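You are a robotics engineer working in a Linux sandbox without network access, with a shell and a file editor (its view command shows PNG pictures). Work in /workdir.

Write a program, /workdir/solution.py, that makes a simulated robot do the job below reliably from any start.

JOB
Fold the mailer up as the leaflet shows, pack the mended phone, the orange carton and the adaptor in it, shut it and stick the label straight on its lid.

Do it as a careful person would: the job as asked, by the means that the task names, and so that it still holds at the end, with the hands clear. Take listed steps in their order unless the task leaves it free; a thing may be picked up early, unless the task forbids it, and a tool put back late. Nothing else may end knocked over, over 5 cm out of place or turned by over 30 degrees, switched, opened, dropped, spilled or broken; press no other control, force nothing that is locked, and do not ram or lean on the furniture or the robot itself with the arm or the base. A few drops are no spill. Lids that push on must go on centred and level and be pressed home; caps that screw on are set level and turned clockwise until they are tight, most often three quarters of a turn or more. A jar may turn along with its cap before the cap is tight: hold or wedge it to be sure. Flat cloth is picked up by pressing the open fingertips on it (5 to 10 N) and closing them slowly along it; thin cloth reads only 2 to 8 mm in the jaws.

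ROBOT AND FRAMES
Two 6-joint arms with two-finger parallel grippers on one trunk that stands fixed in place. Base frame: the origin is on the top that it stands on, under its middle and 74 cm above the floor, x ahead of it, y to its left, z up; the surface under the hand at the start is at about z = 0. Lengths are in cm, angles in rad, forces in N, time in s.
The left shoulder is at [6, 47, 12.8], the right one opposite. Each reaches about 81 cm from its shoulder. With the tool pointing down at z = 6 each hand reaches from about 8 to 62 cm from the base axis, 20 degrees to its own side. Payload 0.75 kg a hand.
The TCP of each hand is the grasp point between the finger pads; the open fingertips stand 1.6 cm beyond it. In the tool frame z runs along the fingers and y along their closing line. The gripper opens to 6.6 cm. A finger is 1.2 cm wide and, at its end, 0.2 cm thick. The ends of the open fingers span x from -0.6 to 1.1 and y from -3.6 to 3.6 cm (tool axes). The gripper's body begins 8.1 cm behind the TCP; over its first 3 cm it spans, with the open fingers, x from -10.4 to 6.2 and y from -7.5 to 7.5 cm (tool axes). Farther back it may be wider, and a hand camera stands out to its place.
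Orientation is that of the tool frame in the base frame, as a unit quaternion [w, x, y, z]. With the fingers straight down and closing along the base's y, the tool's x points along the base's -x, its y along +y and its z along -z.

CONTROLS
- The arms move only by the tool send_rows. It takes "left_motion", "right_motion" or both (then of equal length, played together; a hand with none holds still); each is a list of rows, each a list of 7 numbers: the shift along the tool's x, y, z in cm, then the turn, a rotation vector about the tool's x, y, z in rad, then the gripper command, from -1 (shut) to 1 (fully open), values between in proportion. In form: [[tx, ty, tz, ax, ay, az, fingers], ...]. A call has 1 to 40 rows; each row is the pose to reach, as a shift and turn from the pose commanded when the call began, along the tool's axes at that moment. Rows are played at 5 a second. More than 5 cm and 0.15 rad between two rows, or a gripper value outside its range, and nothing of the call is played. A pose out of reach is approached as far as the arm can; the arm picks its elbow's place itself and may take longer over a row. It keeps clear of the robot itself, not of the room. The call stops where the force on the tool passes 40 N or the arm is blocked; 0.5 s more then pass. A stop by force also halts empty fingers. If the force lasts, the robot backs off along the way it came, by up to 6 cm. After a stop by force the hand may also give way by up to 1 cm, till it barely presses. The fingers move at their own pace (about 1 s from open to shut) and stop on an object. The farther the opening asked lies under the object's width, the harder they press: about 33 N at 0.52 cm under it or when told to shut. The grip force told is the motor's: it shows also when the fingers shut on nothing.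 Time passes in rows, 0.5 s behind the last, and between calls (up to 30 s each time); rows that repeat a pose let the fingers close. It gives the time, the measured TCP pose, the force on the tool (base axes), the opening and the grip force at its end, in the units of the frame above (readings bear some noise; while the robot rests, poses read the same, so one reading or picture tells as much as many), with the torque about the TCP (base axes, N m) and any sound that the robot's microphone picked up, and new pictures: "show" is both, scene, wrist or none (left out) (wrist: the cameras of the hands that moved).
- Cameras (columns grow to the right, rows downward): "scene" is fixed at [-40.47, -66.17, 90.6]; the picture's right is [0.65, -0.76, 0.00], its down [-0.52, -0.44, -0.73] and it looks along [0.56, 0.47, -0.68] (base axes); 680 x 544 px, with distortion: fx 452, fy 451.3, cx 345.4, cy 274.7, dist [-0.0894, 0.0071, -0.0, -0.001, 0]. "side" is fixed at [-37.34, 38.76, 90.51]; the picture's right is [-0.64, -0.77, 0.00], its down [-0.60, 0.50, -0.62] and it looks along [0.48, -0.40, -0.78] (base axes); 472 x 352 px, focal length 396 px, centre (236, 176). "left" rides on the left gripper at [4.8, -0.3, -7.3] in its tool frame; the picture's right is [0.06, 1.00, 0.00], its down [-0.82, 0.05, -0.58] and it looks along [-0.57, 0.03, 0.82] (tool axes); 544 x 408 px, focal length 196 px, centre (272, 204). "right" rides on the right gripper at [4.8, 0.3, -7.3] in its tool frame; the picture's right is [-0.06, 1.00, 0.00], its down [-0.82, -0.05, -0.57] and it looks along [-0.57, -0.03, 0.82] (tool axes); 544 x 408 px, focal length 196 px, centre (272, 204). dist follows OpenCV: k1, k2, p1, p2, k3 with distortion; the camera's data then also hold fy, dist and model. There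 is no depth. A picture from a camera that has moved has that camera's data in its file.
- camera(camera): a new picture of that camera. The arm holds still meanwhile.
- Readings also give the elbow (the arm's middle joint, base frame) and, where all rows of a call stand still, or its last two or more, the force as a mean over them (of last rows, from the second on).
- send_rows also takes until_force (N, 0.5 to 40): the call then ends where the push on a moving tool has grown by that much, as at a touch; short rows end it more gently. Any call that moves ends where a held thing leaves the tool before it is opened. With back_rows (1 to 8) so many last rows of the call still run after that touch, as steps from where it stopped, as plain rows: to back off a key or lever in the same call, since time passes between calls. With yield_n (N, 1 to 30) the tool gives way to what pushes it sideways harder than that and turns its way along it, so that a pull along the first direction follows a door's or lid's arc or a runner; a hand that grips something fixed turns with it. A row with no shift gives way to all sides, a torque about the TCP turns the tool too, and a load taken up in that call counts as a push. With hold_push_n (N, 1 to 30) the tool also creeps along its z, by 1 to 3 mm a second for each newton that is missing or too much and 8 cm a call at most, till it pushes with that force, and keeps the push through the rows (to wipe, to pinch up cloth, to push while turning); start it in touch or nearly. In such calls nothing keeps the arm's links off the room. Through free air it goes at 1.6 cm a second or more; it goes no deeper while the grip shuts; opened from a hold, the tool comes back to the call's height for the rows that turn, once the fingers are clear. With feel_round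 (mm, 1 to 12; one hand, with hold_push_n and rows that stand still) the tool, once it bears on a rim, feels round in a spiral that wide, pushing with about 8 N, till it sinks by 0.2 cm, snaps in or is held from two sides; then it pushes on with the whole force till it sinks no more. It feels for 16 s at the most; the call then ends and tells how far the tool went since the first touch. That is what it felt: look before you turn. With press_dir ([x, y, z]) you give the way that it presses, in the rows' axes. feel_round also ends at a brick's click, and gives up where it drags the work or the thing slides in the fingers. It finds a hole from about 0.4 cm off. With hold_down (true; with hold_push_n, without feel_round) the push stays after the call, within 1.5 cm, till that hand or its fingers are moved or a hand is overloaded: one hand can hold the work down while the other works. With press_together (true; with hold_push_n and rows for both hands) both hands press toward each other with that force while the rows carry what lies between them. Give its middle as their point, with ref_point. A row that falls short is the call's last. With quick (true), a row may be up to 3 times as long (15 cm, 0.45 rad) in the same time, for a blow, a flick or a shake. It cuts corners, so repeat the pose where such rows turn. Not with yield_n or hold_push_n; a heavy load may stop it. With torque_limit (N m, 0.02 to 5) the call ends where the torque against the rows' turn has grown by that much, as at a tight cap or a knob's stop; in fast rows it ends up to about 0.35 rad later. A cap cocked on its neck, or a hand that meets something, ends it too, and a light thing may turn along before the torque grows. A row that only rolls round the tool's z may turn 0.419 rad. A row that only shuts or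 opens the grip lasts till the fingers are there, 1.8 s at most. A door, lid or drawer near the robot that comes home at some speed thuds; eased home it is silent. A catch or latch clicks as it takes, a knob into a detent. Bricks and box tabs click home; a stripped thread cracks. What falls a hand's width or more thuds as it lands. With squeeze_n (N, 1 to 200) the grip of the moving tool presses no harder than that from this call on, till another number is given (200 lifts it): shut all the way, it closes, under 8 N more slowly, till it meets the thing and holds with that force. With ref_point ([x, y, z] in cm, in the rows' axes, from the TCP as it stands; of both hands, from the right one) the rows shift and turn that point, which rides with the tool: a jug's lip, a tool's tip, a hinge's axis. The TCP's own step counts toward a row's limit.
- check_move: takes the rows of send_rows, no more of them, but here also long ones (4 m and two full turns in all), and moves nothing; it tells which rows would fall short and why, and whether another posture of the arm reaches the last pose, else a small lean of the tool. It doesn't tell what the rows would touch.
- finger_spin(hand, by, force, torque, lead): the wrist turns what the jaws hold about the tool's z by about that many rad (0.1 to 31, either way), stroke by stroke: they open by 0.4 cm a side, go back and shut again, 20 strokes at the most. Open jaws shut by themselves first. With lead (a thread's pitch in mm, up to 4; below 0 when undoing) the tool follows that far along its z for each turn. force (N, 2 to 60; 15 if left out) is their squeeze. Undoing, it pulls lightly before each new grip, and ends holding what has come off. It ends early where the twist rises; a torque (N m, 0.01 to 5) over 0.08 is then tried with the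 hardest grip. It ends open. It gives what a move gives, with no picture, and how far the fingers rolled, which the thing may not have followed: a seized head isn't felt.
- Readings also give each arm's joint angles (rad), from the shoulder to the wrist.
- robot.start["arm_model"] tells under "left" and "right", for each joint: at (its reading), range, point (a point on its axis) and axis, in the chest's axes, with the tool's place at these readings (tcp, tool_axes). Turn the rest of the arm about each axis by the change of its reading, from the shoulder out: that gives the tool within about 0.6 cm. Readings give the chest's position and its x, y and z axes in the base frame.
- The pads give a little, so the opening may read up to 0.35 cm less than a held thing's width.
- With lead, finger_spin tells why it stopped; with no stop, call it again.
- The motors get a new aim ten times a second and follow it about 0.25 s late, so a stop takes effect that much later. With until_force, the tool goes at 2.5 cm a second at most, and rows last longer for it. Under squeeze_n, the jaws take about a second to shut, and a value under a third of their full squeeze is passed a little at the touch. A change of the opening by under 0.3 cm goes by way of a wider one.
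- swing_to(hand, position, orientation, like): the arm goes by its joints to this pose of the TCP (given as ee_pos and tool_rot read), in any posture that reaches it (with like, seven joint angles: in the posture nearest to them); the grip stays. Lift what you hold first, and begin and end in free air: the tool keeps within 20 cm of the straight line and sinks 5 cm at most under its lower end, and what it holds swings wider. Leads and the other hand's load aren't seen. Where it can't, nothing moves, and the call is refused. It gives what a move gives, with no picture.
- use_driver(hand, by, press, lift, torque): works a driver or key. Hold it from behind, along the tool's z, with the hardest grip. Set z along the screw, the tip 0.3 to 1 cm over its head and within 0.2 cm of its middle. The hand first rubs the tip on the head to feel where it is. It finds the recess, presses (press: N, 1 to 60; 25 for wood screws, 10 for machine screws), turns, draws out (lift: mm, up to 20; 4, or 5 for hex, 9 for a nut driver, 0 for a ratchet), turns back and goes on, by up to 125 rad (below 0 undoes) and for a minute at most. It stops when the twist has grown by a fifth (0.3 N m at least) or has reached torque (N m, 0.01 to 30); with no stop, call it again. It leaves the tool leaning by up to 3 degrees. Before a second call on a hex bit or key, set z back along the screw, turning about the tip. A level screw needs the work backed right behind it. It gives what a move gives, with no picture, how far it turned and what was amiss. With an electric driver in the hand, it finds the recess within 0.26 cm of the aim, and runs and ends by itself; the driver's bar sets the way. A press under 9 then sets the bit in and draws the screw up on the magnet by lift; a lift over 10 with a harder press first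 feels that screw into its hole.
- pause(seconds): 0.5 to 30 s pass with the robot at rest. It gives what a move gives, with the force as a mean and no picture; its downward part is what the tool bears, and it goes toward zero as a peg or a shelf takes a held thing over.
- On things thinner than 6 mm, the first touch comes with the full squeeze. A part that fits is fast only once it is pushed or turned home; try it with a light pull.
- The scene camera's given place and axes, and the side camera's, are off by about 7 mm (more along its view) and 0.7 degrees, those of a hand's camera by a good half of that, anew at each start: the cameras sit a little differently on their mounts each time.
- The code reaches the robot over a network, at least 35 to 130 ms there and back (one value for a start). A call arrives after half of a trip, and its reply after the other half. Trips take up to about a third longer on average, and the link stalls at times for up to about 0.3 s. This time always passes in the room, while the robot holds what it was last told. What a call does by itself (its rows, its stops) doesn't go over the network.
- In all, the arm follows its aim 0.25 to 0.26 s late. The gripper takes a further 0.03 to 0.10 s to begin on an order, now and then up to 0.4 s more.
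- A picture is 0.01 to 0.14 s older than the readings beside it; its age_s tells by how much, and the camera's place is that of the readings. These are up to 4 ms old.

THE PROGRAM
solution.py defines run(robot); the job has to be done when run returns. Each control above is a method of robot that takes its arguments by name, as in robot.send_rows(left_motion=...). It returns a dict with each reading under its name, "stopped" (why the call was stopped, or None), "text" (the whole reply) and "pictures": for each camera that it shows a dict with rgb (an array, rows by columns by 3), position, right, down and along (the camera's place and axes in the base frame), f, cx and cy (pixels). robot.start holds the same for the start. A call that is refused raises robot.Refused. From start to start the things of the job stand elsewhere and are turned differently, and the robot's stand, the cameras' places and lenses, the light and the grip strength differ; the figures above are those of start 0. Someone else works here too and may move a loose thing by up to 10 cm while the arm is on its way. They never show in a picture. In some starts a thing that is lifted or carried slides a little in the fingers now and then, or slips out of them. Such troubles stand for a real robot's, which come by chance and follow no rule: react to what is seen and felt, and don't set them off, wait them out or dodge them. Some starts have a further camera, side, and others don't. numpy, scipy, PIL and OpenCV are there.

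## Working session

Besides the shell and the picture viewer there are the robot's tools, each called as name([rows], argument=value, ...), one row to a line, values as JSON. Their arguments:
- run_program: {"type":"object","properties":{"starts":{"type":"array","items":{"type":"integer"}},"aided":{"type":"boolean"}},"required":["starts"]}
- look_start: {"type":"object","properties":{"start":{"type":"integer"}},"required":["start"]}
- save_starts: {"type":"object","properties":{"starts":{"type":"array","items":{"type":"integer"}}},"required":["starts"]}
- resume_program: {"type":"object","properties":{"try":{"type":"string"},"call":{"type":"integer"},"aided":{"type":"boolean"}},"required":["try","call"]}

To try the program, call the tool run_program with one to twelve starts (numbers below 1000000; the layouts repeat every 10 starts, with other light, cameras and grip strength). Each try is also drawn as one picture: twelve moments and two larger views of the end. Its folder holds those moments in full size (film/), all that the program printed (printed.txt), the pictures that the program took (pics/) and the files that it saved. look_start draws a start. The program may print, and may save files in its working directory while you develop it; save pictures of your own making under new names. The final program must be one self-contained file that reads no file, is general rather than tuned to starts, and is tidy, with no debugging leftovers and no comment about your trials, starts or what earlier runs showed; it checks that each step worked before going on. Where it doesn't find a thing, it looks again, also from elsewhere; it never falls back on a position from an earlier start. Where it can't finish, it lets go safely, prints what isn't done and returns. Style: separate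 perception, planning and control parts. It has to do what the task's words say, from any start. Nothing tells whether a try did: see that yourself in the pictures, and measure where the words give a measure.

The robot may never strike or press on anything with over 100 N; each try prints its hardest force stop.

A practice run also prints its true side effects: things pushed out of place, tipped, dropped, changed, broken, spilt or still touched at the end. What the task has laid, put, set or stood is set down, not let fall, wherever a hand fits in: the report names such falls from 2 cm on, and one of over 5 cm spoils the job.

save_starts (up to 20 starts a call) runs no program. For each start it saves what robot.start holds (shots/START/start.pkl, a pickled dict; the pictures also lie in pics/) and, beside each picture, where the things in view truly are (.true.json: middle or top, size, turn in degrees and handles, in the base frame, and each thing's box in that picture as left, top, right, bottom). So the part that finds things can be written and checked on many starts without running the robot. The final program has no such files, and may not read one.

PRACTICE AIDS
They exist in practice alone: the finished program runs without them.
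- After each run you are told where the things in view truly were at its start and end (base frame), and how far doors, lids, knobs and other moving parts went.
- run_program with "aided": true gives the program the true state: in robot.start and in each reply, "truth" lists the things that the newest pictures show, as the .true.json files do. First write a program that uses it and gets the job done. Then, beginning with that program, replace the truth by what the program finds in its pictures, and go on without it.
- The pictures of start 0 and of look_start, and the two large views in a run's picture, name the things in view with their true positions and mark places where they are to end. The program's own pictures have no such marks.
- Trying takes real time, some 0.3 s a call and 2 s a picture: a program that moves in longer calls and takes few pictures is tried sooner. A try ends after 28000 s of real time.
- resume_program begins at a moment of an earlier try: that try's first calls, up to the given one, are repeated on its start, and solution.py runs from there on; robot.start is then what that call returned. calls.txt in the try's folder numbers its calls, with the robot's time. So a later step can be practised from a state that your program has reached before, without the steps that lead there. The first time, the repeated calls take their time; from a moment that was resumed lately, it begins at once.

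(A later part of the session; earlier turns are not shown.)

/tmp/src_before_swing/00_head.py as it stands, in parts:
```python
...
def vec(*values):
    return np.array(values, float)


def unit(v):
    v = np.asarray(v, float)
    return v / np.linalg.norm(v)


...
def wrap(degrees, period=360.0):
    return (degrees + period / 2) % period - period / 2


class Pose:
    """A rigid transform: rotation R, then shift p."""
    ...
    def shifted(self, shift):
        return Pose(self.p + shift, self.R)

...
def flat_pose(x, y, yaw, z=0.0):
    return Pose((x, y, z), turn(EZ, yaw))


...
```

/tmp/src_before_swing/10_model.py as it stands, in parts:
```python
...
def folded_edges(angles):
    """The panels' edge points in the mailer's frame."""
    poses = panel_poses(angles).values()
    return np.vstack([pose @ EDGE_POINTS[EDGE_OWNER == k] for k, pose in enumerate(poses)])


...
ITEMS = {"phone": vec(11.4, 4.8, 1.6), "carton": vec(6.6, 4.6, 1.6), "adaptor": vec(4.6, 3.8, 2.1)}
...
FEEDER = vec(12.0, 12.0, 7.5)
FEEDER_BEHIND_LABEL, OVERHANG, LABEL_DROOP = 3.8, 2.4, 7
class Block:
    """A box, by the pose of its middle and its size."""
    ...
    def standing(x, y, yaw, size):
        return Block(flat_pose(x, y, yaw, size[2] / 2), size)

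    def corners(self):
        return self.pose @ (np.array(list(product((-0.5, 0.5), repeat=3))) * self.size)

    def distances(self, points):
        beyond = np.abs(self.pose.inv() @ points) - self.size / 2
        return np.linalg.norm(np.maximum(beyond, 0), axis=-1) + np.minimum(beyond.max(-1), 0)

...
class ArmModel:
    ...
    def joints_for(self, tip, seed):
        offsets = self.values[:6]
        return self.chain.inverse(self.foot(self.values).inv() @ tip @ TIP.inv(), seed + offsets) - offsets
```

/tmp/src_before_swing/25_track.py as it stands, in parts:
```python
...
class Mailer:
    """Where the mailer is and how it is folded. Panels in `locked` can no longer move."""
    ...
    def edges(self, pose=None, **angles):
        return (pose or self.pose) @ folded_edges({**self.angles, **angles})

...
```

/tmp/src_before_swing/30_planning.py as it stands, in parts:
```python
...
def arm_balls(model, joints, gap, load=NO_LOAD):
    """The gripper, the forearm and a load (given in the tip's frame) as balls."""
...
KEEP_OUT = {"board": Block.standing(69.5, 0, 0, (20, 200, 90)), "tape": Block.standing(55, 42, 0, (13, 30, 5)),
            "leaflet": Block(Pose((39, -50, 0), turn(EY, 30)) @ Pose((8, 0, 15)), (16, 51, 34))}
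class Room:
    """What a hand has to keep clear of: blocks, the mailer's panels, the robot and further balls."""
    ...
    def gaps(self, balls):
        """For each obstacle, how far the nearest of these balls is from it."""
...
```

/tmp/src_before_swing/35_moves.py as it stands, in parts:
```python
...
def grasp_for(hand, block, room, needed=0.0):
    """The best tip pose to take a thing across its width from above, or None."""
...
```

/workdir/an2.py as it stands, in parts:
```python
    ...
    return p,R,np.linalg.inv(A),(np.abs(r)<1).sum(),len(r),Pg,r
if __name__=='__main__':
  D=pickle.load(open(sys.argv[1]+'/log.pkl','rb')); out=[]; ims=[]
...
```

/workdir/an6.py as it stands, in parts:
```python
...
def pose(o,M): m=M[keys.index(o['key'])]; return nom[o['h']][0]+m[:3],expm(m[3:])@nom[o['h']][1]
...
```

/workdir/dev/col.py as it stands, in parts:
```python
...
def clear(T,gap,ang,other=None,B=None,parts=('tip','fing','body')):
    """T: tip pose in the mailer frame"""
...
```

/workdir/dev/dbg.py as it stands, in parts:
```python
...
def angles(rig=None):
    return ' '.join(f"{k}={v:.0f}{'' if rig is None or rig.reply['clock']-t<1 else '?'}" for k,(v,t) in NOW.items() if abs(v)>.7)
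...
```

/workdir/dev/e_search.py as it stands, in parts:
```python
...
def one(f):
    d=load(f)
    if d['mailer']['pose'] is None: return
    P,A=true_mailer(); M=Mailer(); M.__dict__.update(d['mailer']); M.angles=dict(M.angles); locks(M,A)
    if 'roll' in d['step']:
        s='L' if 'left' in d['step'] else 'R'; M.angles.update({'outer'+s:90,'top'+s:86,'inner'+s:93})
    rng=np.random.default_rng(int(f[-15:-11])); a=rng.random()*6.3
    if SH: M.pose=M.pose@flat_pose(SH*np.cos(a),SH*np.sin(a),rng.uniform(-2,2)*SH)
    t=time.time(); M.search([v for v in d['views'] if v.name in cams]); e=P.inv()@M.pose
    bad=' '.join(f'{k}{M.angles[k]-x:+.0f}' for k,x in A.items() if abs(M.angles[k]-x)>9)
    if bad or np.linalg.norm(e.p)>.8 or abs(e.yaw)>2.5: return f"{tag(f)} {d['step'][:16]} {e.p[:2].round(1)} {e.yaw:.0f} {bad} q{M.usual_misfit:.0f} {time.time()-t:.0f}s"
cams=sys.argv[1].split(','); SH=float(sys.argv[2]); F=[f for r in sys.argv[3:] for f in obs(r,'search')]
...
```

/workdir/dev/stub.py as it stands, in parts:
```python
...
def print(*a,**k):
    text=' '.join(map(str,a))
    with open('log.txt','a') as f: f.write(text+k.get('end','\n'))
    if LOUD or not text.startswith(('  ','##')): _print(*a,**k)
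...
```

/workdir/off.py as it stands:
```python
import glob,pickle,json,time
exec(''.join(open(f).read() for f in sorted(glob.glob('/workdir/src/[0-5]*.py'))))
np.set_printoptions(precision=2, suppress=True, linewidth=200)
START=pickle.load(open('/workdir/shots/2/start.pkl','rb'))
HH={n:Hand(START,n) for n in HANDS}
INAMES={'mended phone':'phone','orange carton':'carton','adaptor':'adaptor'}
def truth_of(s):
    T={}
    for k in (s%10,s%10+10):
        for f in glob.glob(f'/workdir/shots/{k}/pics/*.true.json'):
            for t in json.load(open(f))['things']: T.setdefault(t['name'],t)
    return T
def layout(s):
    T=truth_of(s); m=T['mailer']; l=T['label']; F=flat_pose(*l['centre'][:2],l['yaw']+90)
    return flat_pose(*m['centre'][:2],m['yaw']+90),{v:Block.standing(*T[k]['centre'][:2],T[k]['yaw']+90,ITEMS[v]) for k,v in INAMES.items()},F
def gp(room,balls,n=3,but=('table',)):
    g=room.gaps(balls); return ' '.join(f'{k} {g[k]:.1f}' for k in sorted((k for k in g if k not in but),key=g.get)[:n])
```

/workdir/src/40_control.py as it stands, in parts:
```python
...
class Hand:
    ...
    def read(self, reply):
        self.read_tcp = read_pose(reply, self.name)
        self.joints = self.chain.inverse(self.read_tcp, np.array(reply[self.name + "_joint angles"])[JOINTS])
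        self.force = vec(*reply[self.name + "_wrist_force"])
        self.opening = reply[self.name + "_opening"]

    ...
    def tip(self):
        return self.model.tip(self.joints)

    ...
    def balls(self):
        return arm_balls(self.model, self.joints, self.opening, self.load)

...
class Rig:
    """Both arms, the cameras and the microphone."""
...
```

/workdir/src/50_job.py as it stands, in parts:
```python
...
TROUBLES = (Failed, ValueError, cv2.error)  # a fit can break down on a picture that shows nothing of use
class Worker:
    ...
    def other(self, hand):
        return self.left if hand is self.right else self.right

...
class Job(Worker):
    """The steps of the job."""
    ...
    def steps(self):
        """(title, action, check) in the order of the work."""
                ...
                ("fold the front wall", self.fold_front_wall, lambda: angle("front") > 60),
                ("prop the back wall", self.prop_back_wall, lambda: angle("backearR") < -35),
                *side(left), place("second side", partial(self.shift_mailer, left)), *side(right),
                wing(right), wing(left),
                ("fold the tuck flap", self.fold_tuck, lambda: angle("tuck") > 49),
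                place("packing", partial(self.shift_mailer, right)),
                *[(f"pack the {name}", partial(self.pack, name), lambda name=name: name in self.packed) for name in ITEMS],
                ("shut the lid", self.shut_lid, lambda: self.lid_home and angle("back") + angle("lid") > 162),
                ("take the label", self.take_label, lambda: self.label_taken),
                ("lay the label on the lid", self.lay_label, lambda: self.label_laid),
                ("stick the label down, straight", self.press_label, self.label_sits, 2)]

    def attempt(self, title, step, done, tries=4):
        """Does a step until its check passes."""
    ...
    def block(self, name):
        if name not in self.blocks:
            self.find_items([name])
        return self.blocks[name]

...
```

```bash
cd /workdir && grep -n "DOWN\b\|WALL\b\|LID_LENGTH\|LID_HALF_WIDTH\|\.corners(" src/*.py dev/stub.py | grep -v "SIDE_DOWN\|LID_DOWN" ; awk 'length>120 {print FILENAME": "FNR": "length}' src/*.py | wc -l;  awk 'length>120 {print FILENAME": "FNR": "$0}' src/*.py
```

```text
src/10_model.py:9:HALF_DEPTH, HALF_WIDTH, WALL = 6.15, 10.3, 7.1
src/10_model.py:10:LID_LENGTH, LID_HALF_WIDTH = 11.95, 9.2
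src/10_model.py:142:DOWN = tool_axes(-EZ, -EX)
52
src/10_model.py: 124:         x, y = (np.linspace(radius - 0.2 - side / 2, side / 2 - radius + 0.2, int(side / 2) + 1) for side in self.size[:2])
src/20_vision.py: 61:         return ramp(self.yellow, 0.1, 0.02) * ramp(self.yellow, -0.25, -0.15) * ramp(self.bright, -0.7, -0.5) * self.not_red
src/25_track.py: 45:         self.evidence = self.area * cv2.resize(evidence, (width // self.scale, height // self.scale), interpolation=cv2.INTER_AREA)
src/25_track.py: 64:         self.along, self.outward = (self.carry(v, EDGE_OWNER) - self.shifts[EDGE_OWNER] for v in (EDGE_ALONG, EDGE_OUTWARD))
src/25_track.py: 72:         seen = ON_RIM | (np.linalg.norm(self.carry(EDGE_PROBES, EDGE_NEIGHBOUR) - self.carry(EDGE_PROBES, EDGE_OWNER), axis=1) > 0.3)
src/25_track.py: 82:         creases = [(pose @ vec(*point, CARD / 2), pose.R @ vec(*axis, 0)) for pose, (_, point, axis, _) in zip(self.poses, PANELS.values())]
src/25_track.py: 110:     trust = np.where((outline * near).max(1, initial=0) > 0.2, 1.0, 0.3) * (strength > 0.08) / (0.1 ** 2 + (0.6 / per_cm) ** 2)
src/25_track.py: 118:     prior = np.diag(np.concatenate([(1.5, 1.5, 0.1, 0.01, 0.01, 0.08), [spreads[name] for name in NAMES], *camera_spreads]) ** -2.0)
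src/25_track.py: 144: # The angles that a panel may have when nothing holds it, and the shapes (top, inner wall) that a side may spring back to.
src/25_track.py: 146:                **{name + side: span for side in SIDES for name, span in (("frontear", (0, 110)), ("backear", (-65, 110)), ("wing", (0, 110)))}}
src/25_track.py: 208:             self.sweep(silhouettes, name, min(before[name], expected[name]) - 10, max(before[name], expected[name]) + 20)
src/27_things.py: 9:     return np.array([(back, -half_width, 0), (front, -half_width, 0), (front, half_width, 0), (back, half_width, 0)], float)
src/27_things.py: 26:     evidence = np.float32(sum(sample(image, top_view(view, centre, half, scale, centre[2]), 0) for view, image in zip(views, images)))
src/27_things.py: 32:             ((flat_pose(size, size, yaw) @ corners)[:, :2] * scale * 16).round().astype(np.int32)], 1, shift=4)) for corners in (inside, around))
src/27_things.py: 55:             inner, outer = (sample(image, pixels[:, None] + normal[:, None] * (width * steps[:, None] + k)) for k in (-1.2, 1.2))
src/27_things.py: 76:         return np.maximum(ramp(view.yellow, -0.06, -0.2), ramp(view.yellow, 0.02, -0.06) * view.not_red) * cv2.dilate(blue, np.ones((55, 55) if view.name in HANDS else (9, 9)))
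src/27_things.py: 78:         orange = ramp(view.yellow, 0.24, 0.36) * ramp(view.over_table(view.green, -0.55), 0.22, 0.12) * ramp(view.bright, -0.5, -0.3)
src/27_things.py: 95:     top, colours = rectangle(-size[0] / 2, size[0] / 2, size[1] / 2), {view: colour_of(name, view, mailer) for view in views}
src/27_things.py: 99:         guess, contrast = match_pattern(group, [colours[view] for view in group], centre, half, top, top + 1.5 * np.sign(top),
src/27_things.py: 128:     centre, half, yaws = (near.p, 4, near.yaw + np.arange(-20, 21, 4)) if near else (vec(25, -38, FEEDER[2]), 22, range(-80, 81, 5))
src/27_things.py: 138:     fits = [(*fit_outline(views, images, flat @ Pose(R=turn(EY, -LABEL_DROOP)), rim_of(rectangle(0.5, free, LABEL[1] / 2), (0, 1, 2)),
src/27_things.py: 149:     guess, _ = match_pattern(views, images, lid.p, 5, whole, whole + 1.5 * np.sign(whole), lid.yaw + np.arange(-40, 41, 5))
src/30_planning.py: 128:                 far = next((j for j in range(len(route) - 1, k + 1, -1) if advance(route[k], route[j]) is route[j]), k + 1)
src/35_moves.py: 46: BACK_WALL_RELEASE = [(150, 6, 4, 50, 45), (130, 6, 4, 50, 45), (110, 6, 4, 50, 45), (90, 6, 4, 50, 45), (65, 6, 6, 60, 62)]
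src/35_moves.py: 170:         return panel_poses(dict(zip(names, (outer, top, inner))))[names[2]] @ (self.mirror * (-1.2, 18.1 + distance, -0.05))
src/35_moves.py: 190:         """A finger on either side of the double wall. Leaning far forward brings the gripper's body down on its ridge."""
src/35_moves.py: 212:         return Pose((a + b) / 2, tool_axes(down * cosd(tilt) - self.outward * sind(tilt), self.outward)), np.linalg.norm(a - b)
src/35_moves.py: 259:              "right": [right.in_notch(), right.before_edge(1.5, 0), right.at_front(-15.5, 0.5), right.behind_front_wall(165),
src/35_moves.py: 285:     steps = sorted(product(range(-6, 5), range(-8, 13), range(-20, 21, 5)), key=lambda d: d[0] ** 2 + d[1] ** 2 / 2 + d[2] ** 2 / 2)
src/35_moves.py: 298:     return max(waypoints, key=lambda waypoint: min(Room({}).gaps(hand_balls(frame @ waypoint[0], waypoint[1]))["robot"], 2.5))
src/35_moves.py: 319:         crowding = [max(1.5 - gap[name], 0) ** 2 * (0.2 if name in KEEP_OUT else 1) for gap in gaps for name in room.blocks]
src/35_moves.py: 331:         if ((block.distances(taken[:, :3]) - taken[:, 3]).min() > 2.5 and room.clearance(block.balls(), but=["table"]) > 3
src/35_moves.py: 341:         tip = Pose((*block.pose.p[:2], block.pose.p[2] - block.size[2] / 2 + GRASP_HEIGHT), tool_axes(-EZ, sign * block.pose.R[:, 0]))
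src/35_moves.py: 362:         start = Pose((*(block.pose.p - way * (block.size[axis] / 2 + 2.1))[:2], 0.5), turn(np.cross(EZ, out), lean) @ tool_axes(-EZ, -out))
src/35_moves.py: 363:         shift, moved = (distance + 1.6) * way, [Block(block.pose.shifted(k * way), block.size) for k in range(2, distance + 1)]
src/40_control.py: 167:             parts = int(max(max(np.linalg.norm(d[:3]) / 4.8, np.linalg.norm(d[3:]) / 0.145) for d in steps.values())) + 1
src/40_control.py: 182:                 motion.append([*step.p.tolist(), *logm(step.R).tolist(), float(np.clip(2 * hand.gap / FULL_OPENING - 1, -1, 1))])
src/50_job.py: 121:             for move in (lambda: self.stay(hand, hand.gap if len(hand.load) else max(hand.gap, hand.opening + 1), np.zeros(3)),
src/50_job.py: 151:             return (f"fold the {hand.name} wing", partial(self.fold_wing, hand), lambda: angle("wing" + hand.moves.suffix) > 85)
src/50_job.py: 168:                 *[(f"pack the {name}", partial(self.pack, name), lambda name=name: name in self.packed) for name in ITEMS],
src/50_job.py: 198:                 self.set_down(free_spot(self.left, self.carried, np.c_[self.mailer.edges(), np.ones(len(EDGE_POINTS))], self.room(self.left)))
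src/50_job.py: 202:                 self.go(self.right, *[self.right.moves.with_label(-1, 1, 42, gap) for gap in (0, 3)], speed=3, frame=self.label)
src/50_job.py: 226:             views, centre = [], Pose((np.clip(blank.p[0], 18, 26), hand.side * np.clip(hand.side * blank.p[1], -6, 10), 0))
src/50_job.py: 292:                           + [swept_balls(pose, {}, {"left": [self.left.moves.in_notch()]}) for pose in [self.mailer.pose] + route])
src/50_job.py: 361:             self.go(hand, *[edge(touch + 0.2 * k, floor, top * (1 - k / 8)) for k in range(1, 5)], edge(1.5, floor, 0.35 * top), speed=10)
src/50_job.py: 373:         self.go(hand, *map(moves.behind_front_wall, np.linspace(68, 15, 4)), moves.at_front(-15.5, 2), moves.at_front(-15.5, 7),
src/50_job.py: 419:                 backed(round_ear(88, -60, 3), 4.5), backed(round_ear(88, -30, 3), 6), backed(round_ear(88, 0, 3), 8), speed=10)
src/50_job.py: 450:             self.go(hand, backed(moves.regaining_side(outer), 6), *map(moves.regaining_side, np.linspace(outer, 90, 5)), speed=5)
src/50_job.py: 519:                 self.mailer.lock(**{"outer" + s: 90, "top" + s: 86, "inner" + s: 93, "frontear" + s: 90, "backear" + s: 90})
src/50_job.py: 550:         """Comes down over a thing by stages, with a look at each. Gives the grasp, or None if it has to start afresh."""
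src/50_job.py: 656:         self.go(hand, *[moves.astride_lid(*row) for a, b in zip(LID_DOWN, LID_DOWN[1:]) for row in np.linspace(a, b, 4)[1:]], speed=6)
src/50_job.py: 712:         self.go(hand, at(5, gap=2), at(5, gap=2), at(5, out, gap=2), at(5, out + 1, 0.2, 2), at(5, out + 3.5, 1.3, 2), speed=3)
```

```bash
cd /workdir && cat > /tmp/p4.py <<'EOF'
exec(open('/workdir/off.py').read())
for s in range(10):
    P,items,F=layout(s); mid=F@vec(FEEDER_BEHIND_LABEL,0,0)
    e=P@folded_edges({}); e[:,2]=0.8
    fd=Block.standing(*mid[:2],F.yaw,FEEDER)
    print(s,'M',P.p[:2],f'{P.yaw:.0f}','|',' | '.join(f'{n[:2]} {b.pose.p[:2]} {wrap(b.pose.yaw,180):.0f} d={b.distances(e).min():.1f}' for n,b in items.items()),'| F',F.p[:2],f'{F.yaw:.0f} d={fd.distances(e).min():.1f}')
    print('     item gaps',[round(min(items[a].distances(items[b].corners()).min(),items[b].distances(items[a].corners()).min()),1) for a,b in(('phone','carton'),('phone','adaptor'),('carton','adaptor'))], 'xrange',e[:,0].min().round(1),e[:,0].max().round(1),'trunk',np.linalg.norm(e[:,:2],axis=1).min().round(1))
print([k for k in truth_of(0)])
for k,t in truth_of(0).items():
    if not k.startswith('mailer '): print(k,{a:b for a,b in t.items() if a in('centre','size','yaw','top')})
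EOF
python3 /tmp/p4.py
```

```text
0 M [14.5 -9. ] -5 | ph [ 5.2 25.9] -3 d=6.9 | ca [20.1 32.6] 3 d=14.2 | ad [17.3 22.6] -12 d=4.6 | F [ 29.2 -42.6] -37 d=10.5
     item gaps [np.float64(6.3), np.float64(4.2), np.float64(5.4)] xrange 0.5 46.7 trunk 2.0
1 M [ 22.3 -12.7] 22 | ph [ 5.1 24.5] 0 d=11.6 | ca [21.1 25.7] -19 d=11.3 | ad [26.9 18.1] -10 d=7.5 | F [ 26.1 -48.7] -8 d=4.9
     item gaps [np.float64(6.4), np.float64(14.2), np.float64(2.6)] xrange 5.5 54.3 trunk 6.4
2 M [19.9 -4.8] -12 | ph [ 6.2 21.9] -18 d=5.2 | ca [ 6.2 33.3] -20 d=14.6 | ad [27.7 23.9] -18 d=2.6 | F [ 24.  -46.6] 12 d=10.8
     item gaps [np.float64(6.0), np.float64(12.6), np.float64(17.8)] xrange 4.6 52.4 trunk 7.3
3 M [16.6 -5.7] -11 | ph [ 4.4 19.4] 28 d=5.2 | ca [26.3 31.7] -5 d=11.0 | ad [20. 24.] -20 d=2.6 | F [ 26.4 -45.7] 21 d=11.0
     item gaps [np.float64(15.4), np.float64(7.3), np.float64(4.4)] xrange 1.5 49.1 trunk 4.1
4 M [17.5 -6.2] 0 | ph [ 5.6 23.2] 10 d=3.1 | ca [15.2 32.7] 42 d=10.0 | ad [33.2 15.6] 12 d=4.6 | F [ 29.4 -33.5] 0 d=4.0
     item gaps [np.float64(4.1), np.float64(19.5), np.float64(19.7)] xrange 4.2 49.3 trunk 4.3
5 M [16.9 -6.4] -14 | ph [ 6.3 23.5] 21 d=6.7 | ca [23.7 32.3] -18 d=11.7 | ad [29.1 22.3] -23 d=3.8 | F [ 26.9 -36.3] -9 d=4.7
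     item gaps [np.float64(9.7), np.float64(13.9), np.float64(4.4)] xrange 1.3 49.4 trunk 4.7
6 M [20.8 -0.5] 37 | ph [ 2.7 24.6] -4 d=0.4 | ca [20.5 35.6] 42 d=11.0 | ad [17.8 23.4] -14 d=2.3 | F [ 27.7 -48.2] -34 d=18.6
     item gaps [np.float64(11.6), np.float64(6.9), np.float64(6.6)] xrange 1.5 50.6 trunk 3.4
7 M [ 16.4 -10.8] -2 | ph [ 5.5 20.3] 3 d=3.9 | ca [19.4 35.7] -28 d=18.1 | ad [18.6 23. ] 11 d=6.5 | F [ 24.1 -40.2] 8 d=-0.0
     item gaps [np.float64(12.8), np.float64(5.1), np.float64(6.9)] xrange 2.8 48.4 trunk 3.6
8 M [ 17.7 -13.5] 34 | ph [ 4.7 22.7] 25 d=10.4 | ca [19.8 30.6] 10 d=17.7 | ad [25.9 20.4] 3 d=7.0 | F [ 23.8 -50.4] 13 d=6.2
     item gaps [np.float64(7.5), np.float64(12.6), np.float64(6.6)] xrange -0.7 48.1 trunk 1.4
9 M [24.7 -4. ] -28 | ph [ 6.5 25.7] 11 d=12.8 | ca [30.3 26.9] 7 d=4.2 | ad [19.7 19.6] -9 d=2.3 | F [ 26.3 -40.2] 27 d=4.3
     item gaps [np.float64(14.6), np.float64(5.8), np.float64(5.9)] xrange 7.2 56.1 trunk 10.4
['mailer', 'mended phone', 'mailer inside', 'orange carton', 'adaptor', 'label', 'mailer lid', 'mailer tuck flap', 'mailer back wall', 'mailer right lid wing', 'mailer left lid wing', 'mailer right back ear', 'mailer left back ear', 'mailer left inner wall', 'mailer left wall top', 'mailer right outer wall', 'mailer left outer wall']
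mailer {'centre': [14.5, -9.0, 0.2], 'size': [20.6, 12.3, 0.3], 'yaw': -95.0}
mended phone {'centre': [5.2, 25.9, 0.8], 'size': [4.8, 11.4, 1.6], 'yaw': -93.0}
orange carton {'centre': [20.1, 32.6, 0.8], 'size': [4.6, 6.6, 1.6], 'yaw': -87.0}
adaptor {'centre': [17.3, 22.6, 1.1], 'size': [3.8, 6.4, 2.1], 'yaw': -102.0}
label {'centre': [29.2, -42.6, 7.5], 'size': [6.0, 9.0, 0.0], 'yaw': -127.0}
```

```bash
cd /workdir && cat > dry.py <<'EOF'
"""Kinematic dry run on random layouts: python3 dry.py first last"""
import sys,traceback
exec(open('/workdir/off.py').read())
_print=print
LOG=[]
def print(*a): LOG.append(' '.join(map(str,a)))
def corners(b): return b.pose@(np.array(list(product((-0.5,0.5),repeat=3)))*b.size)
def rim(b):
    c=corners(b)[[0,2,6,4]]; p=np.linspace(c,np.roll(c,-1,0),12).reshape(-1,3); p[:,2]=0.8; return p
def rand_layout(seed):
    if seed<10: return layout(seed)
    r=np.random.default_rng(seed); U=r.uniform
    while True:
        P=flat_pose(U(13,26),U(-15,1),U(-42,42)); e=P@folded_edges({}); e[:,2]=.8
        if np.linalg.norm(e[:,:2],axis=1).min()<1.3 or e[:,0].max()>56.5 or e[:,0].min()<-1: continue
        it={'phone':Block.standing(U(2,8),U(18,27),U(-35,35),ITEMS['phone']),'carton':Block.standing(U(5,33),U(24,37),U(-45,45),ITEMS['carton']),'adaptor':Block.standing(U(14,36),U(14,27),U(-35,35),ITEMS['adaptor'])}
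        if min(b.distances(e).min() for b in it.values())<.4: continue
        if min(it[a].distances(rim(it[b])).min() for a in it for b in it if a!=b)<2.5: continue
        F=flat_pose(U(22.5,31),U(-52,-32),U(-42,42)); mid=F@vec(FEEDER_BEHIND_LABEL,0,0); fd=Block.standing(*mid[:2],F.yaw,FEEDER)
        if fd.distances(e).min()<0.0: continue
        return P,it,F
W={}
class FakeRobot:
    Refused=KeyError
    start=START
def note(key,val):
    k=(W['step'],key)
    if val<W['min'].get(k,9): W['min'][k]=val
def check(hand):
    job=W['job']; b=arm_balls(hand.model,hand.joints,hand.opening,hand.load)
    for n,bl in W['things'].items():
        if n==job.carried or n==W.get('target') : continue
        note(hand.name[0]+'-'+n,(bl.distances(b[:,:3])-b[:,3]).min())
    for n in('tape','leaflet','board'): note(hand.name[0]+'-'+n,(KEEP_OUT[n].distances(b[:,:3])-b[:,3]).min()+(1.5 if n!='board' else 0))
    g=Room({}).gaps(b); note(hand.name[0]+'-trunk',g['robot'])
    o=job.other(hand).balls(); note('hands',(cdist(b[:,:3],o[:,:3])-b[:,3:]-o[:,3]).min()+1.0)
    if W['step'].startswith('find'): note(hand.name[0]+'-table',g['table'])
def setq(hand,q,gap):
    job=W['job']; hand.joints=hand.wanted=q; hand.gap=gap
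    w=0.3
    if hand.name=='left':
        for n,bl in W['things'].items():
            if n in ITEMS and (job.carried==n or np.linalg.norm(bl.pose.p-hand.tip.p)<1.5): w=ITEMS[n][1]-.15
    hand.opening=max(gap,w)
def play(self,paths):
    for k in range(max(len(p) for p in paths.values())):
        for h,p in paths.items(): setq(h,*p[min(k,len(p)-1)])
        if k%2==0 or k==max(len(p) for p in paths.values())-1:
            for h in paths: check(h)
    W['rows']+=k+1
    if any(h.push_depth for h in paths): self.clicks+=1
Rig.play=play
def swing(self,hand,tip):
    q=hand.model.joints_for(tip,hand.wanted); a=hand.joints
    for s in np.linspace(0,1,6): setq(hand,a+(q-a)*s,hand.gap); check(hand)
Rig.swing=swing; Rig.wait=lambda s,t:None
class V:
    def __init__(s,n): s.name=n; s.pose=Pose()
Rig.look=lambda s,n:V(n)
def track(self,views,expected):
    self.angles.update(expected); e=self.edges()
    for n,bl in W['things'].items():
        if n!=W['job'].carried: note('mailer-'+n,bl.distances(e).min()+.3)
Mailer.track=track; Mailer.search=lambda s,v:None
def find_blank(views): return W['P']
class Calibration:
    def __init__(s,m,b): s.blank=b
    def add_hand(s,*a): return True
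    def fixed_camera(s,v): return Pose()
def locate_item(name,views,mailer,near=None): return W['things'].get(name)
def lies_in_box(name,*a): W['things'].pop(name,None); return True
def locate_label(views,near=None):
    if near is not None and W['job'].right.gap==0: return None
    return W['F']@Pose((0,0,7.5))
def locate_held_label(*a): return 6.8,Pose()
def locate_stuck_label(*a): return Pose()
_sd=Job.set_down
def set_down(self,spot):
    n=self.carried; W['things'][n]=spot; W['target']=n; _sd(self,spot); W['target']=None; W['moved'].append(n[:2])
Job.set_down=set_down
_pk=Job.pick
def pick(self,name):
    W['target']=name; _pk(self,name); W['target']=None
    if W['step'].startswith('pack'): W['things'].pop(name,None)
Job.pick=pick
_pf=push_for
def push_for(hand,block,room):
    r=_pf(hand,block,room)
    if r: W['things'][W['target']]=Block(block.pose.shifted(r[1]-1.6*unit(r[1])),block.size); W['moved'].append('nudge-'+W['target'][:2])
    return r
_sr=slide_route
def slide_route(start,goal,angles,room):
    r=_sr(start,goal,angles,room); e=folded_edges(angles); W['route']=(r,e)
    for p in r: note('slide-feeder',W['things']['feeder'].distances(p@e).min()+.3)
    return r
def dry(seed):
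    P,it,F=rand_layout(seed); mid=F@vec(FEEDER_BEHIND_LABEL,0,0); LOG.clear(); t=time.time()
    job=Job(FakeRobot()); W.clear(); W.update(job=job,P=P,F=F,things={**it,'feeder':Block.standing(*mid[:2],F.yaw,FEEDER)},min={},rows=0,moved=[],step='')
    ok=True
    for st in job.steps():
        W['step']=st[0]
        if st[0]=='take the label': W['target']='feeder'
        elif W.get('target')=='feeder': W['target']=None
        try: job.attempt(*st)
        except TROUBLES as e: LOG.append(f'GIVEN UP {st[0]} {e}'); ok=False; break
    bad=sorted(((v,k) for k,v in W['min'].items() if v<0.3))
    _print(seed,'OK' if ok else 'FAIL',f'M {P.p[:2].round(0)} {P.yaw:.0f} F {F.p[:2].round(0)} {F.yaw:.0f}',W['moved'],f'{time.time()-t:.0f}s',
           '; '.join(f'{k[0][:22]}/{k[1]} {v:.1f}' for v,k in bad[:5]),'||',' '.join(dict.fromkeys(LOG))[:400],flush=True)
if __name__=='__main__':
    for s in range(int(sys.argv[1]),int(sys.argv[2])):
        try: dry(s)
        except Exception: _print(s,'CRASH',traceback.format_exc()[-900:],flush=True)
EOF
export OMP_NUM_THREADS=1 OPENBLAS_NUM_THREADS=1; (timeout 550 python3 dry.py 0 5 > /tmp/d0.txt 2>&1 &) ; timeout 550 python3 dry.py 5 10 > /tmp/d1.txt 2>&1; sleep 5; cat /tmp/d0.txt /tmp/d1.txt
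```

```text
0 OK M [14. -9.] -5 F [ 29. -43.] -37 ['ad'] 17s  || pack the phone: the phone has slipped in the fingers. pack the carton: the carton has slipped in the fingers. pack the adaptor: the adaptor has slipped in the fingers.
1 OK M [ 22. -13.] 22 F [ 26. -49.] -8 ['ca', 'ad'] 17s  || pack the phone: the phone has slipped in the fingers. pack the carton: the carton has slipped in the fingers. pack the adaptor: the adaptor has slipped in the fingers.
2 OK M [20. -5.] -12 F [ 24. -47.] 12 ['ad', 'nudge-ca'] 16s take the label/r-trunk -1.5 || pack the phone: the phone has slipped in the fingers. pack the carton: the carton has slipped in the fingers. pack the adaptor: the adaptor has slipped in the fingers.
3 OK M [17. -6.] -11 F [ 26. -46.] 21 ['ad'] 17s  || pack the phone: the phone has slipped in the fingers. pack the carton: the carton has slipped in the fingers. pack the adaptor: the adaptor has slipped in the fingers.
4 OK M [18. -6.] 0 F [ 29. -34.] 0 ['ph', 'ad', 'nudge-ca'] 20s  || pack the phone: the phone has slipped in the fingers. pack the carton: the carton has slipped in the fingers. pack the adaptor: the adaptor has slipped in the fingers.
5 OK M [17. -6.] -14 F [ 27. -36.] -9 ['ad'] 18s  || pack the phone: the phone has slipped in the fingers. pack the carton: the carton has slipped in the fingers. pack the adaptor: the adaptor has slipped in the fingers.
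6 OK M [21. -0.] 37 F [ 28. -48.] -34 ['ph', 'ad', 'nudge-ca'] 20s  || pack the phone: the phone has slipped in the fingers. pack the carton: the carton has slipped in the fingers. pack the adaptor: the adaptor has slipped in the fingers.
7 OK M [ 16. -11.] -2 F [ 24. -40.] 8 ['ph', 'ad'] 16s take the label/r-trunk -0.4; bring the mailer to it/slide-feeder 0.2; bring the mailer to it/mailer-feeder 0.3 || pack the phone: the phone has slipped in the fingers. pack the carton: the carton has slipped in the fingers. pack the adaptor: the adaptor has slipped in the fingers.
8 OK M [ 18. -14.] 34 F [ 24. -50.] 13 ['ad'] 18s take the label/r-trunk -0.5 || pack the phone: the phone has slipped in the fingers. pack the carton: the carton has slipped in the fingers. pack the adaptor: the adaptor has slipped in the fingers.
9 OK M [25. -4.] -28 F [ 26. -40.] 27 ['ad'] 17s  || pack the phone: the phone has slipped in the fingers. pack the carton: the carton has slipped in the fingers. pack the adaptor: the adaptor has slipped in the fingers.
```

```bash
cd /workdir && python3 - <<'EOF'
s=open('dry.py').read()
s=s.replace("    hand.opening=max(gap,w)\n","        if job.carried: w=ITEMS[job.carried][1]-.15\n    hand.opening=max(gap,w)\n")
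open('dry.py','w').write(s)
EOF
export OMP_NUM_THREADS=1 OPENBLAS_NUM_THREADS=1; (timeout 560 python3 dry.py 10 40 > /tmp/d0.txt 2>&1 &) ; timeout 560 python3 dry.py 40 70 > /tmp/d1.txt 2>&1; sleep 5; cat /tmp/d0.txt /tmp/d1.txt | cut -c1-420
```

```text
10 OK M [ 24. -10.] 39 F [ 28. -47.] -29 ['ph', 'ca', 'ad'] 19s  || 
11 OK M [21. -9.] 1 F [ 24. -41.] -1 ['ad'] 16s take the label/r-trunk -0.2 || 
12 OK M [ 22. -13.] 33 F [ 25. -48.] 14 ['ph', 'ad'] 17s take the label/r-trunk -0.5 || 
13 OK M [ 21. -12.] 24 F [ 30. -50.] 4 ['ad'] 16s  || 
14 OK M [ 20. -11.] 13 F [ 30. -49.] -40 ['ph', 'ad'] 17s  || 
15 OK M [22. -2.] -13 F [ 27. -33.] -40 ['ca', 'ad'] 36s  || 
16 OK M [17. -6.] -8 F [ 29. -49.] 40 ['ad', 'nudge-ca'] 17s  || 
17 OK M [ 17. -12.] -13 F [ 24. -50.] -21 ['ad'] 17s take the label/r-trunk -1.0 || 
18 OK M [25. -1.] 38 F [ 30. -49.] -10 ['ad'] 17s  || 
19 OK M [22. -8.] 0 F [ 27. -52.] 7 ['ca', 'ad'] 17s  || 
20 OK M [22. -9.] -17 F [ 30. -52.] 26 ['ad'] 17s  || 
21 OK M [23. -5.] 18 F [ 31. -48.] 30 ['ca', 'ad'] 16s  || 
22 OK M [ 18. -12.] -35 F [ 27. -45.] -24 ['ad'] 17s  || 
23 OK M [19. -6.] -18 F [ 26. -52.] 40 ['ad', 'nudge-ca'] 17s  || 
24 OK M [ 21. -14.] -14 F [ 23. -43.] -4 ['ad'] 16s take the label/r-trunk -1.6 || 
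25 OK M [25. -8.] -28 F [ 23. -43.] -41 ['ad'] 17s  || 
26 OK M [17. -3.] 17 F [ 27. -47.] 1 ['ad'] 16s  || 
27 FAIL M [25.  1.] -41 F [ 27. -52.] 42 ['ad'] 17s  || pack the carton: there is no room to get at the carton. GIVEN UP pack the carton 4 tries did not do it
28 OK M [18. -6.] 22 F [ 23. -37.] 12 ['ph', 'ad'] 18s  || 
29 OK M [ 23. -12.] -28 F [ 25. -45.] 18 ['ad'] 17s take the label/r-trunk -0.4 || 
30 OK M [25. -8.] 31 F [ 24. -40.] 2 ['ad'] 18s take the label/r-trunk -0.4 || 
31 OK M [25. -7.] -36 F [ 24. -46.] 22 ['ad'] 17s take the label/r-trunk -1.1 || 
32 FAIL M [26. -7.] 36 F [ 29. -49.] -26 ['ad'] 16s  || pack the carton: there is no room to get at the carton. GIVEN UP pack the carton 4 tries did not do it
33 OK M [23. -9.] 30 F [ 28. -49.] -5 ['ad'] 18s  || 
34 OK M [22. -9.] 8 F [ 31. -44.] -14 ['ca', 'ad'] 17s  || 
35 FAIL M [ 25. -13.] -42 F [ 23. -51.] 7 ['ad'] 5s  || bring the mailer to its place for the walls: the left hand has no way to [ 45.5 -12.4   5. ]. GIVEN UP bring the mailer to its place for the walls 4 tries did not do it
36 OK M [ 19. -12.] -35 F [ 26. -48.] -28 ['ca'] 17s  || 
37 OK M [ 23. -11.] -39 F [ 29. -50.] -12 ['ad'] 17s  || 
40 OK M [22. -1.] -35 F [ 25. -43.] -15 ['ca', 'ad'] 16s take the label/r-trunk 0.2 || 
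41 OK M [25. -3.] -31 F [ 25. -43.] 8 ['ad'] 16s take the label/r-trunk -0.1 || 
42 OK M [ 18. -10.] 11 F [ 29. -43.] -19 ['ph', 'ad'] 18s  || 
43 OK M [ 17. -11.] -7 F [ 31. -51.] -32 [] 16s  || 
44 OK M [ 20. -12.] -27 F [ 25. -49.] 23 ['ad'] 15s  || 
45 OK M [20. -7.] 22 F [ 29. -41.] 39 ['ad'] 17s  || 
46 FAIL M [ 19. -12.] -8 F [ 29. -47.] -1 ['ad'] 16s  || pack the carton: there is no room to get at the carton. GIVEN UP pack the carton 4 tries did not do it
47 OK M [ 18. -10.] 5 F [ 23. -47.] 37 ['ad'] 17s take the label/r-trunk 0.3 || 
48 OK M [ 15. -11.] -13 F [ 28. -40.] -18 ['ph', 'ad', 'nudge-ca'] 18s  || 
49 OK M [18. -6.] -9 F [ 26. -38.] 36 ['ad'] 19s  || 
50 OK M [23. -2.] 4 F [ 25. -49.] -33 ['ad', 'nudge-ca'] 16s  || 
51 OK M [19. -8.] -14 F [ 27. -48.] 5 ['ad'] 16s  || 
52 OK M [21. -6.] 2 F [ 23. -50.] 41 ['ca'] 16s  || 
53 FAIL M [25. -2.] 0 F [ 30. -39.] -2 [] 15s  || pack the carton: there is no room to get at the carton. GIVEN UP pack the carton 4 tries did not do it
54 FAIL M [ 24. -13.] -40 F [ 24. -51.] -33 ['ad'] 5s  || bring the mailer to its place for the walls: the left hand has no way to [ 43.9 -11.4   5. ]. GIVEN UP bring the mailer to its place for the walls 4 tries did not do it
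55 OK M [ 20. -12.] -35 F [ 25. -45.] 20 [] 16s take the label/r-trunk -0.0 || 
56 OK M [ 22. -15.] 40 F [ 30. -51.] 29 ['ca', 'ad'] 18s  || 
57 OK M [ 22. -11.] 12 F [ 29. -41.] -23 ['ad'] 16s  || 
58 OK M [ 19. -14.] -9 F [ 28. -48.] 2 ['ad', 'nudge-ca'] 18s  || 
59 OK M [25. -8.] 42 F [ 24. -39.] -38 ['ad', 'nudge-ca'] 18s  || 
60 OK M [ 23. -11.] -11 F [ 31. -41.] -13 ['ad'] 16s  || 
61 OK M [23. -5.] -33 F [ 24. -43.] 25 ['ad', 'nudge-ca'] 17s take the label/r-trunk -0.6 || 
62 OK M [21. -3.] 24 F [ 24. -46.] -32 ['ad', 'nudge-ca'] 17s  || 
63 OK M [15. -9.] -14 F [ 25. -51.] 41 ['ca', 'ad'] 16s  || 
64 OK M [25. -7.] -36 F [ 28. -51.] 39 ['ad'] 17s  || 
65 OK M [ 23. -13.] -36 F [ 31. -46.] 21 ['ad'] 17s  || 
66 OK M [23. -8.] -10 F [ 28. -36.] -20 ['ph', 'ad'] 19s  || 
67 OK M [ 22. -10.] 16 F [ 30. -48.] 37 ['ad'] 16s  || 
68 OK M [21. -6.] -6 F [ 24. -45.] 18 ['nudge-ca'] 16s take the label/r-trunk -1.3 || 
69 OK M [21. -7.] 31 F [ 31. -38.] -41 ['ca', 'ad'] 16s  || 
```

```bash
cd /workdir && cat /tmp/d0.txt /tmp/d1.txt | grep -c . ; cat > /tmp/p5.py <<'EOF'
import sys; sys.argv=['x']; __name__='m'
exec(open('/workdir/dry.py').read())
for s in (27,32,46,53,2,16,23,48):
    P,it,F=rand_layout(s); _print(s,{n:(b.pose.p[:2].round(1),round(b.pose.yaw)) for n,b in it.items()})
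# map of where a lone carton can be had
h=HH['left']; room=Room({})
for yaw in(-40,-20,0,20,40):
    _print('yaw',yaw)
    for y in range(40,25,-2):
        row=''
        for x in range(2,26,2):
            b=Block.standing(x,y,yaw,ITEMS['carton'])
            row+=' g' if grasp_for(h,b,room) else ' p' if _pf(h,b,room) else ' X'
        _print(f'{y:3d}',row)
EOF
OMP_NUM_THREADS=1 timeout 550 python3 /tmp/p5.py
```

```text
60
27 {'phone': (array([ 4.6, 21.1]), 28), 'carton': (array([ 6.2, 35.1]), -25), 'adaptor': (array([16., 20.]), -14)}
32 {'phone': (array([ 5. , 21.5]), 22), 'carton': (array([13. , 34.5]), -20), 'adaptor': (array([22.2, 23.8]), -8)}
46 {'phone': (array([ 7.7, 24.2]), 22), 'carton': (array([ 9.2, 36.6]), -12), 'adaptor': (array([22.3, 18.9]), -28)}
53 {'phone': (array([ 7.3, 26.9]), -10), 'carton': (array([ 8. , 35.9]), -1), 'adaptor': (array([35.6, 23.6]), -32)}
2 {'phone': (array([ 6.2, 21.9]), -18), 'carton': (array([ 6.2, 33.3]), -20), 'adaptor': (array([27.7, 23.9]), -18)}
16 {'phone': (array([ 2.8, 21.5]), 19), 'carton': (array([16.6, 32.8]), 7), 'adaptor': (array([15.7, 23.5]), 12)}
23 {'phone': (array([ 6.5, 19.3]), 12), 'carton': (array([11.1, 32.8]), 0), 'adaptor': (array([32.1, 21.4]), 28)}
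48 {'phone': (array([ 7.7, 18.7]), -3), 'carton': (array([13. , 35.1]), 37), 'adaptor': (array([33.3, 19.5]), -29)}
yaw -40
 40  X X X X X X X X p g g g
 38  X X X X X X X p g g g g
 36  X X X X X X p p g g g g
 34  p X X X X p p g g g g g
 32  p p p p p p g g g g g g
 30  p p p p g g g g g g g g
 28  g g g g g g g g g g g g
 26  g g g g g g g g g g g g
yaw -20
 40  X X X X X X X X p g g g
 38  X X X X X X X p p g g g
 36  X X X X X X X p g g g g
 34  p p p X X X p p g g g g
 32  p p p p p p p g g g g g
 30  p p p p p g g g g g g g
 28  g g g g g g g g g g g g
 26  g g g g g g g g g g g g
yaw 0
 40  X X X X X X X X p p g g
 38  X X X X X X X X p p g g
 36  X X X X X X X p p g g g
 34  X X p p p p p p p g g g
 32  p p p p p p p p g g g g
 30  p p p p p p g g g g g g
 28  g g g g g g g g g g g g
 26  g g g g g g g g g g g g
yaw 20
 40  X X X X X X X X X p p g
 38  X X X X X X X X p p g g
 36  X X X X X p p p p p g g
 34  X X p p p p p p p g g g
 32  p p p p p p p p g g g g
 30  p p p p p p g g g g g g
 28  g g g g g g g g g g g g
 26  g g g g g g g g g g g g
yaw 40
 40  X X X X X X X X p p p g
 38  X X X X X X p p p p p g
 36  X X X X X p p p p p g g
 34  X X X X p p p p p g g g
 32  p p p p p p p p g g g g
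 30  g p p p p p g g g g g g
 28  g g g g g g g g g g g g
 26  g g g g g g g g g g g g
```

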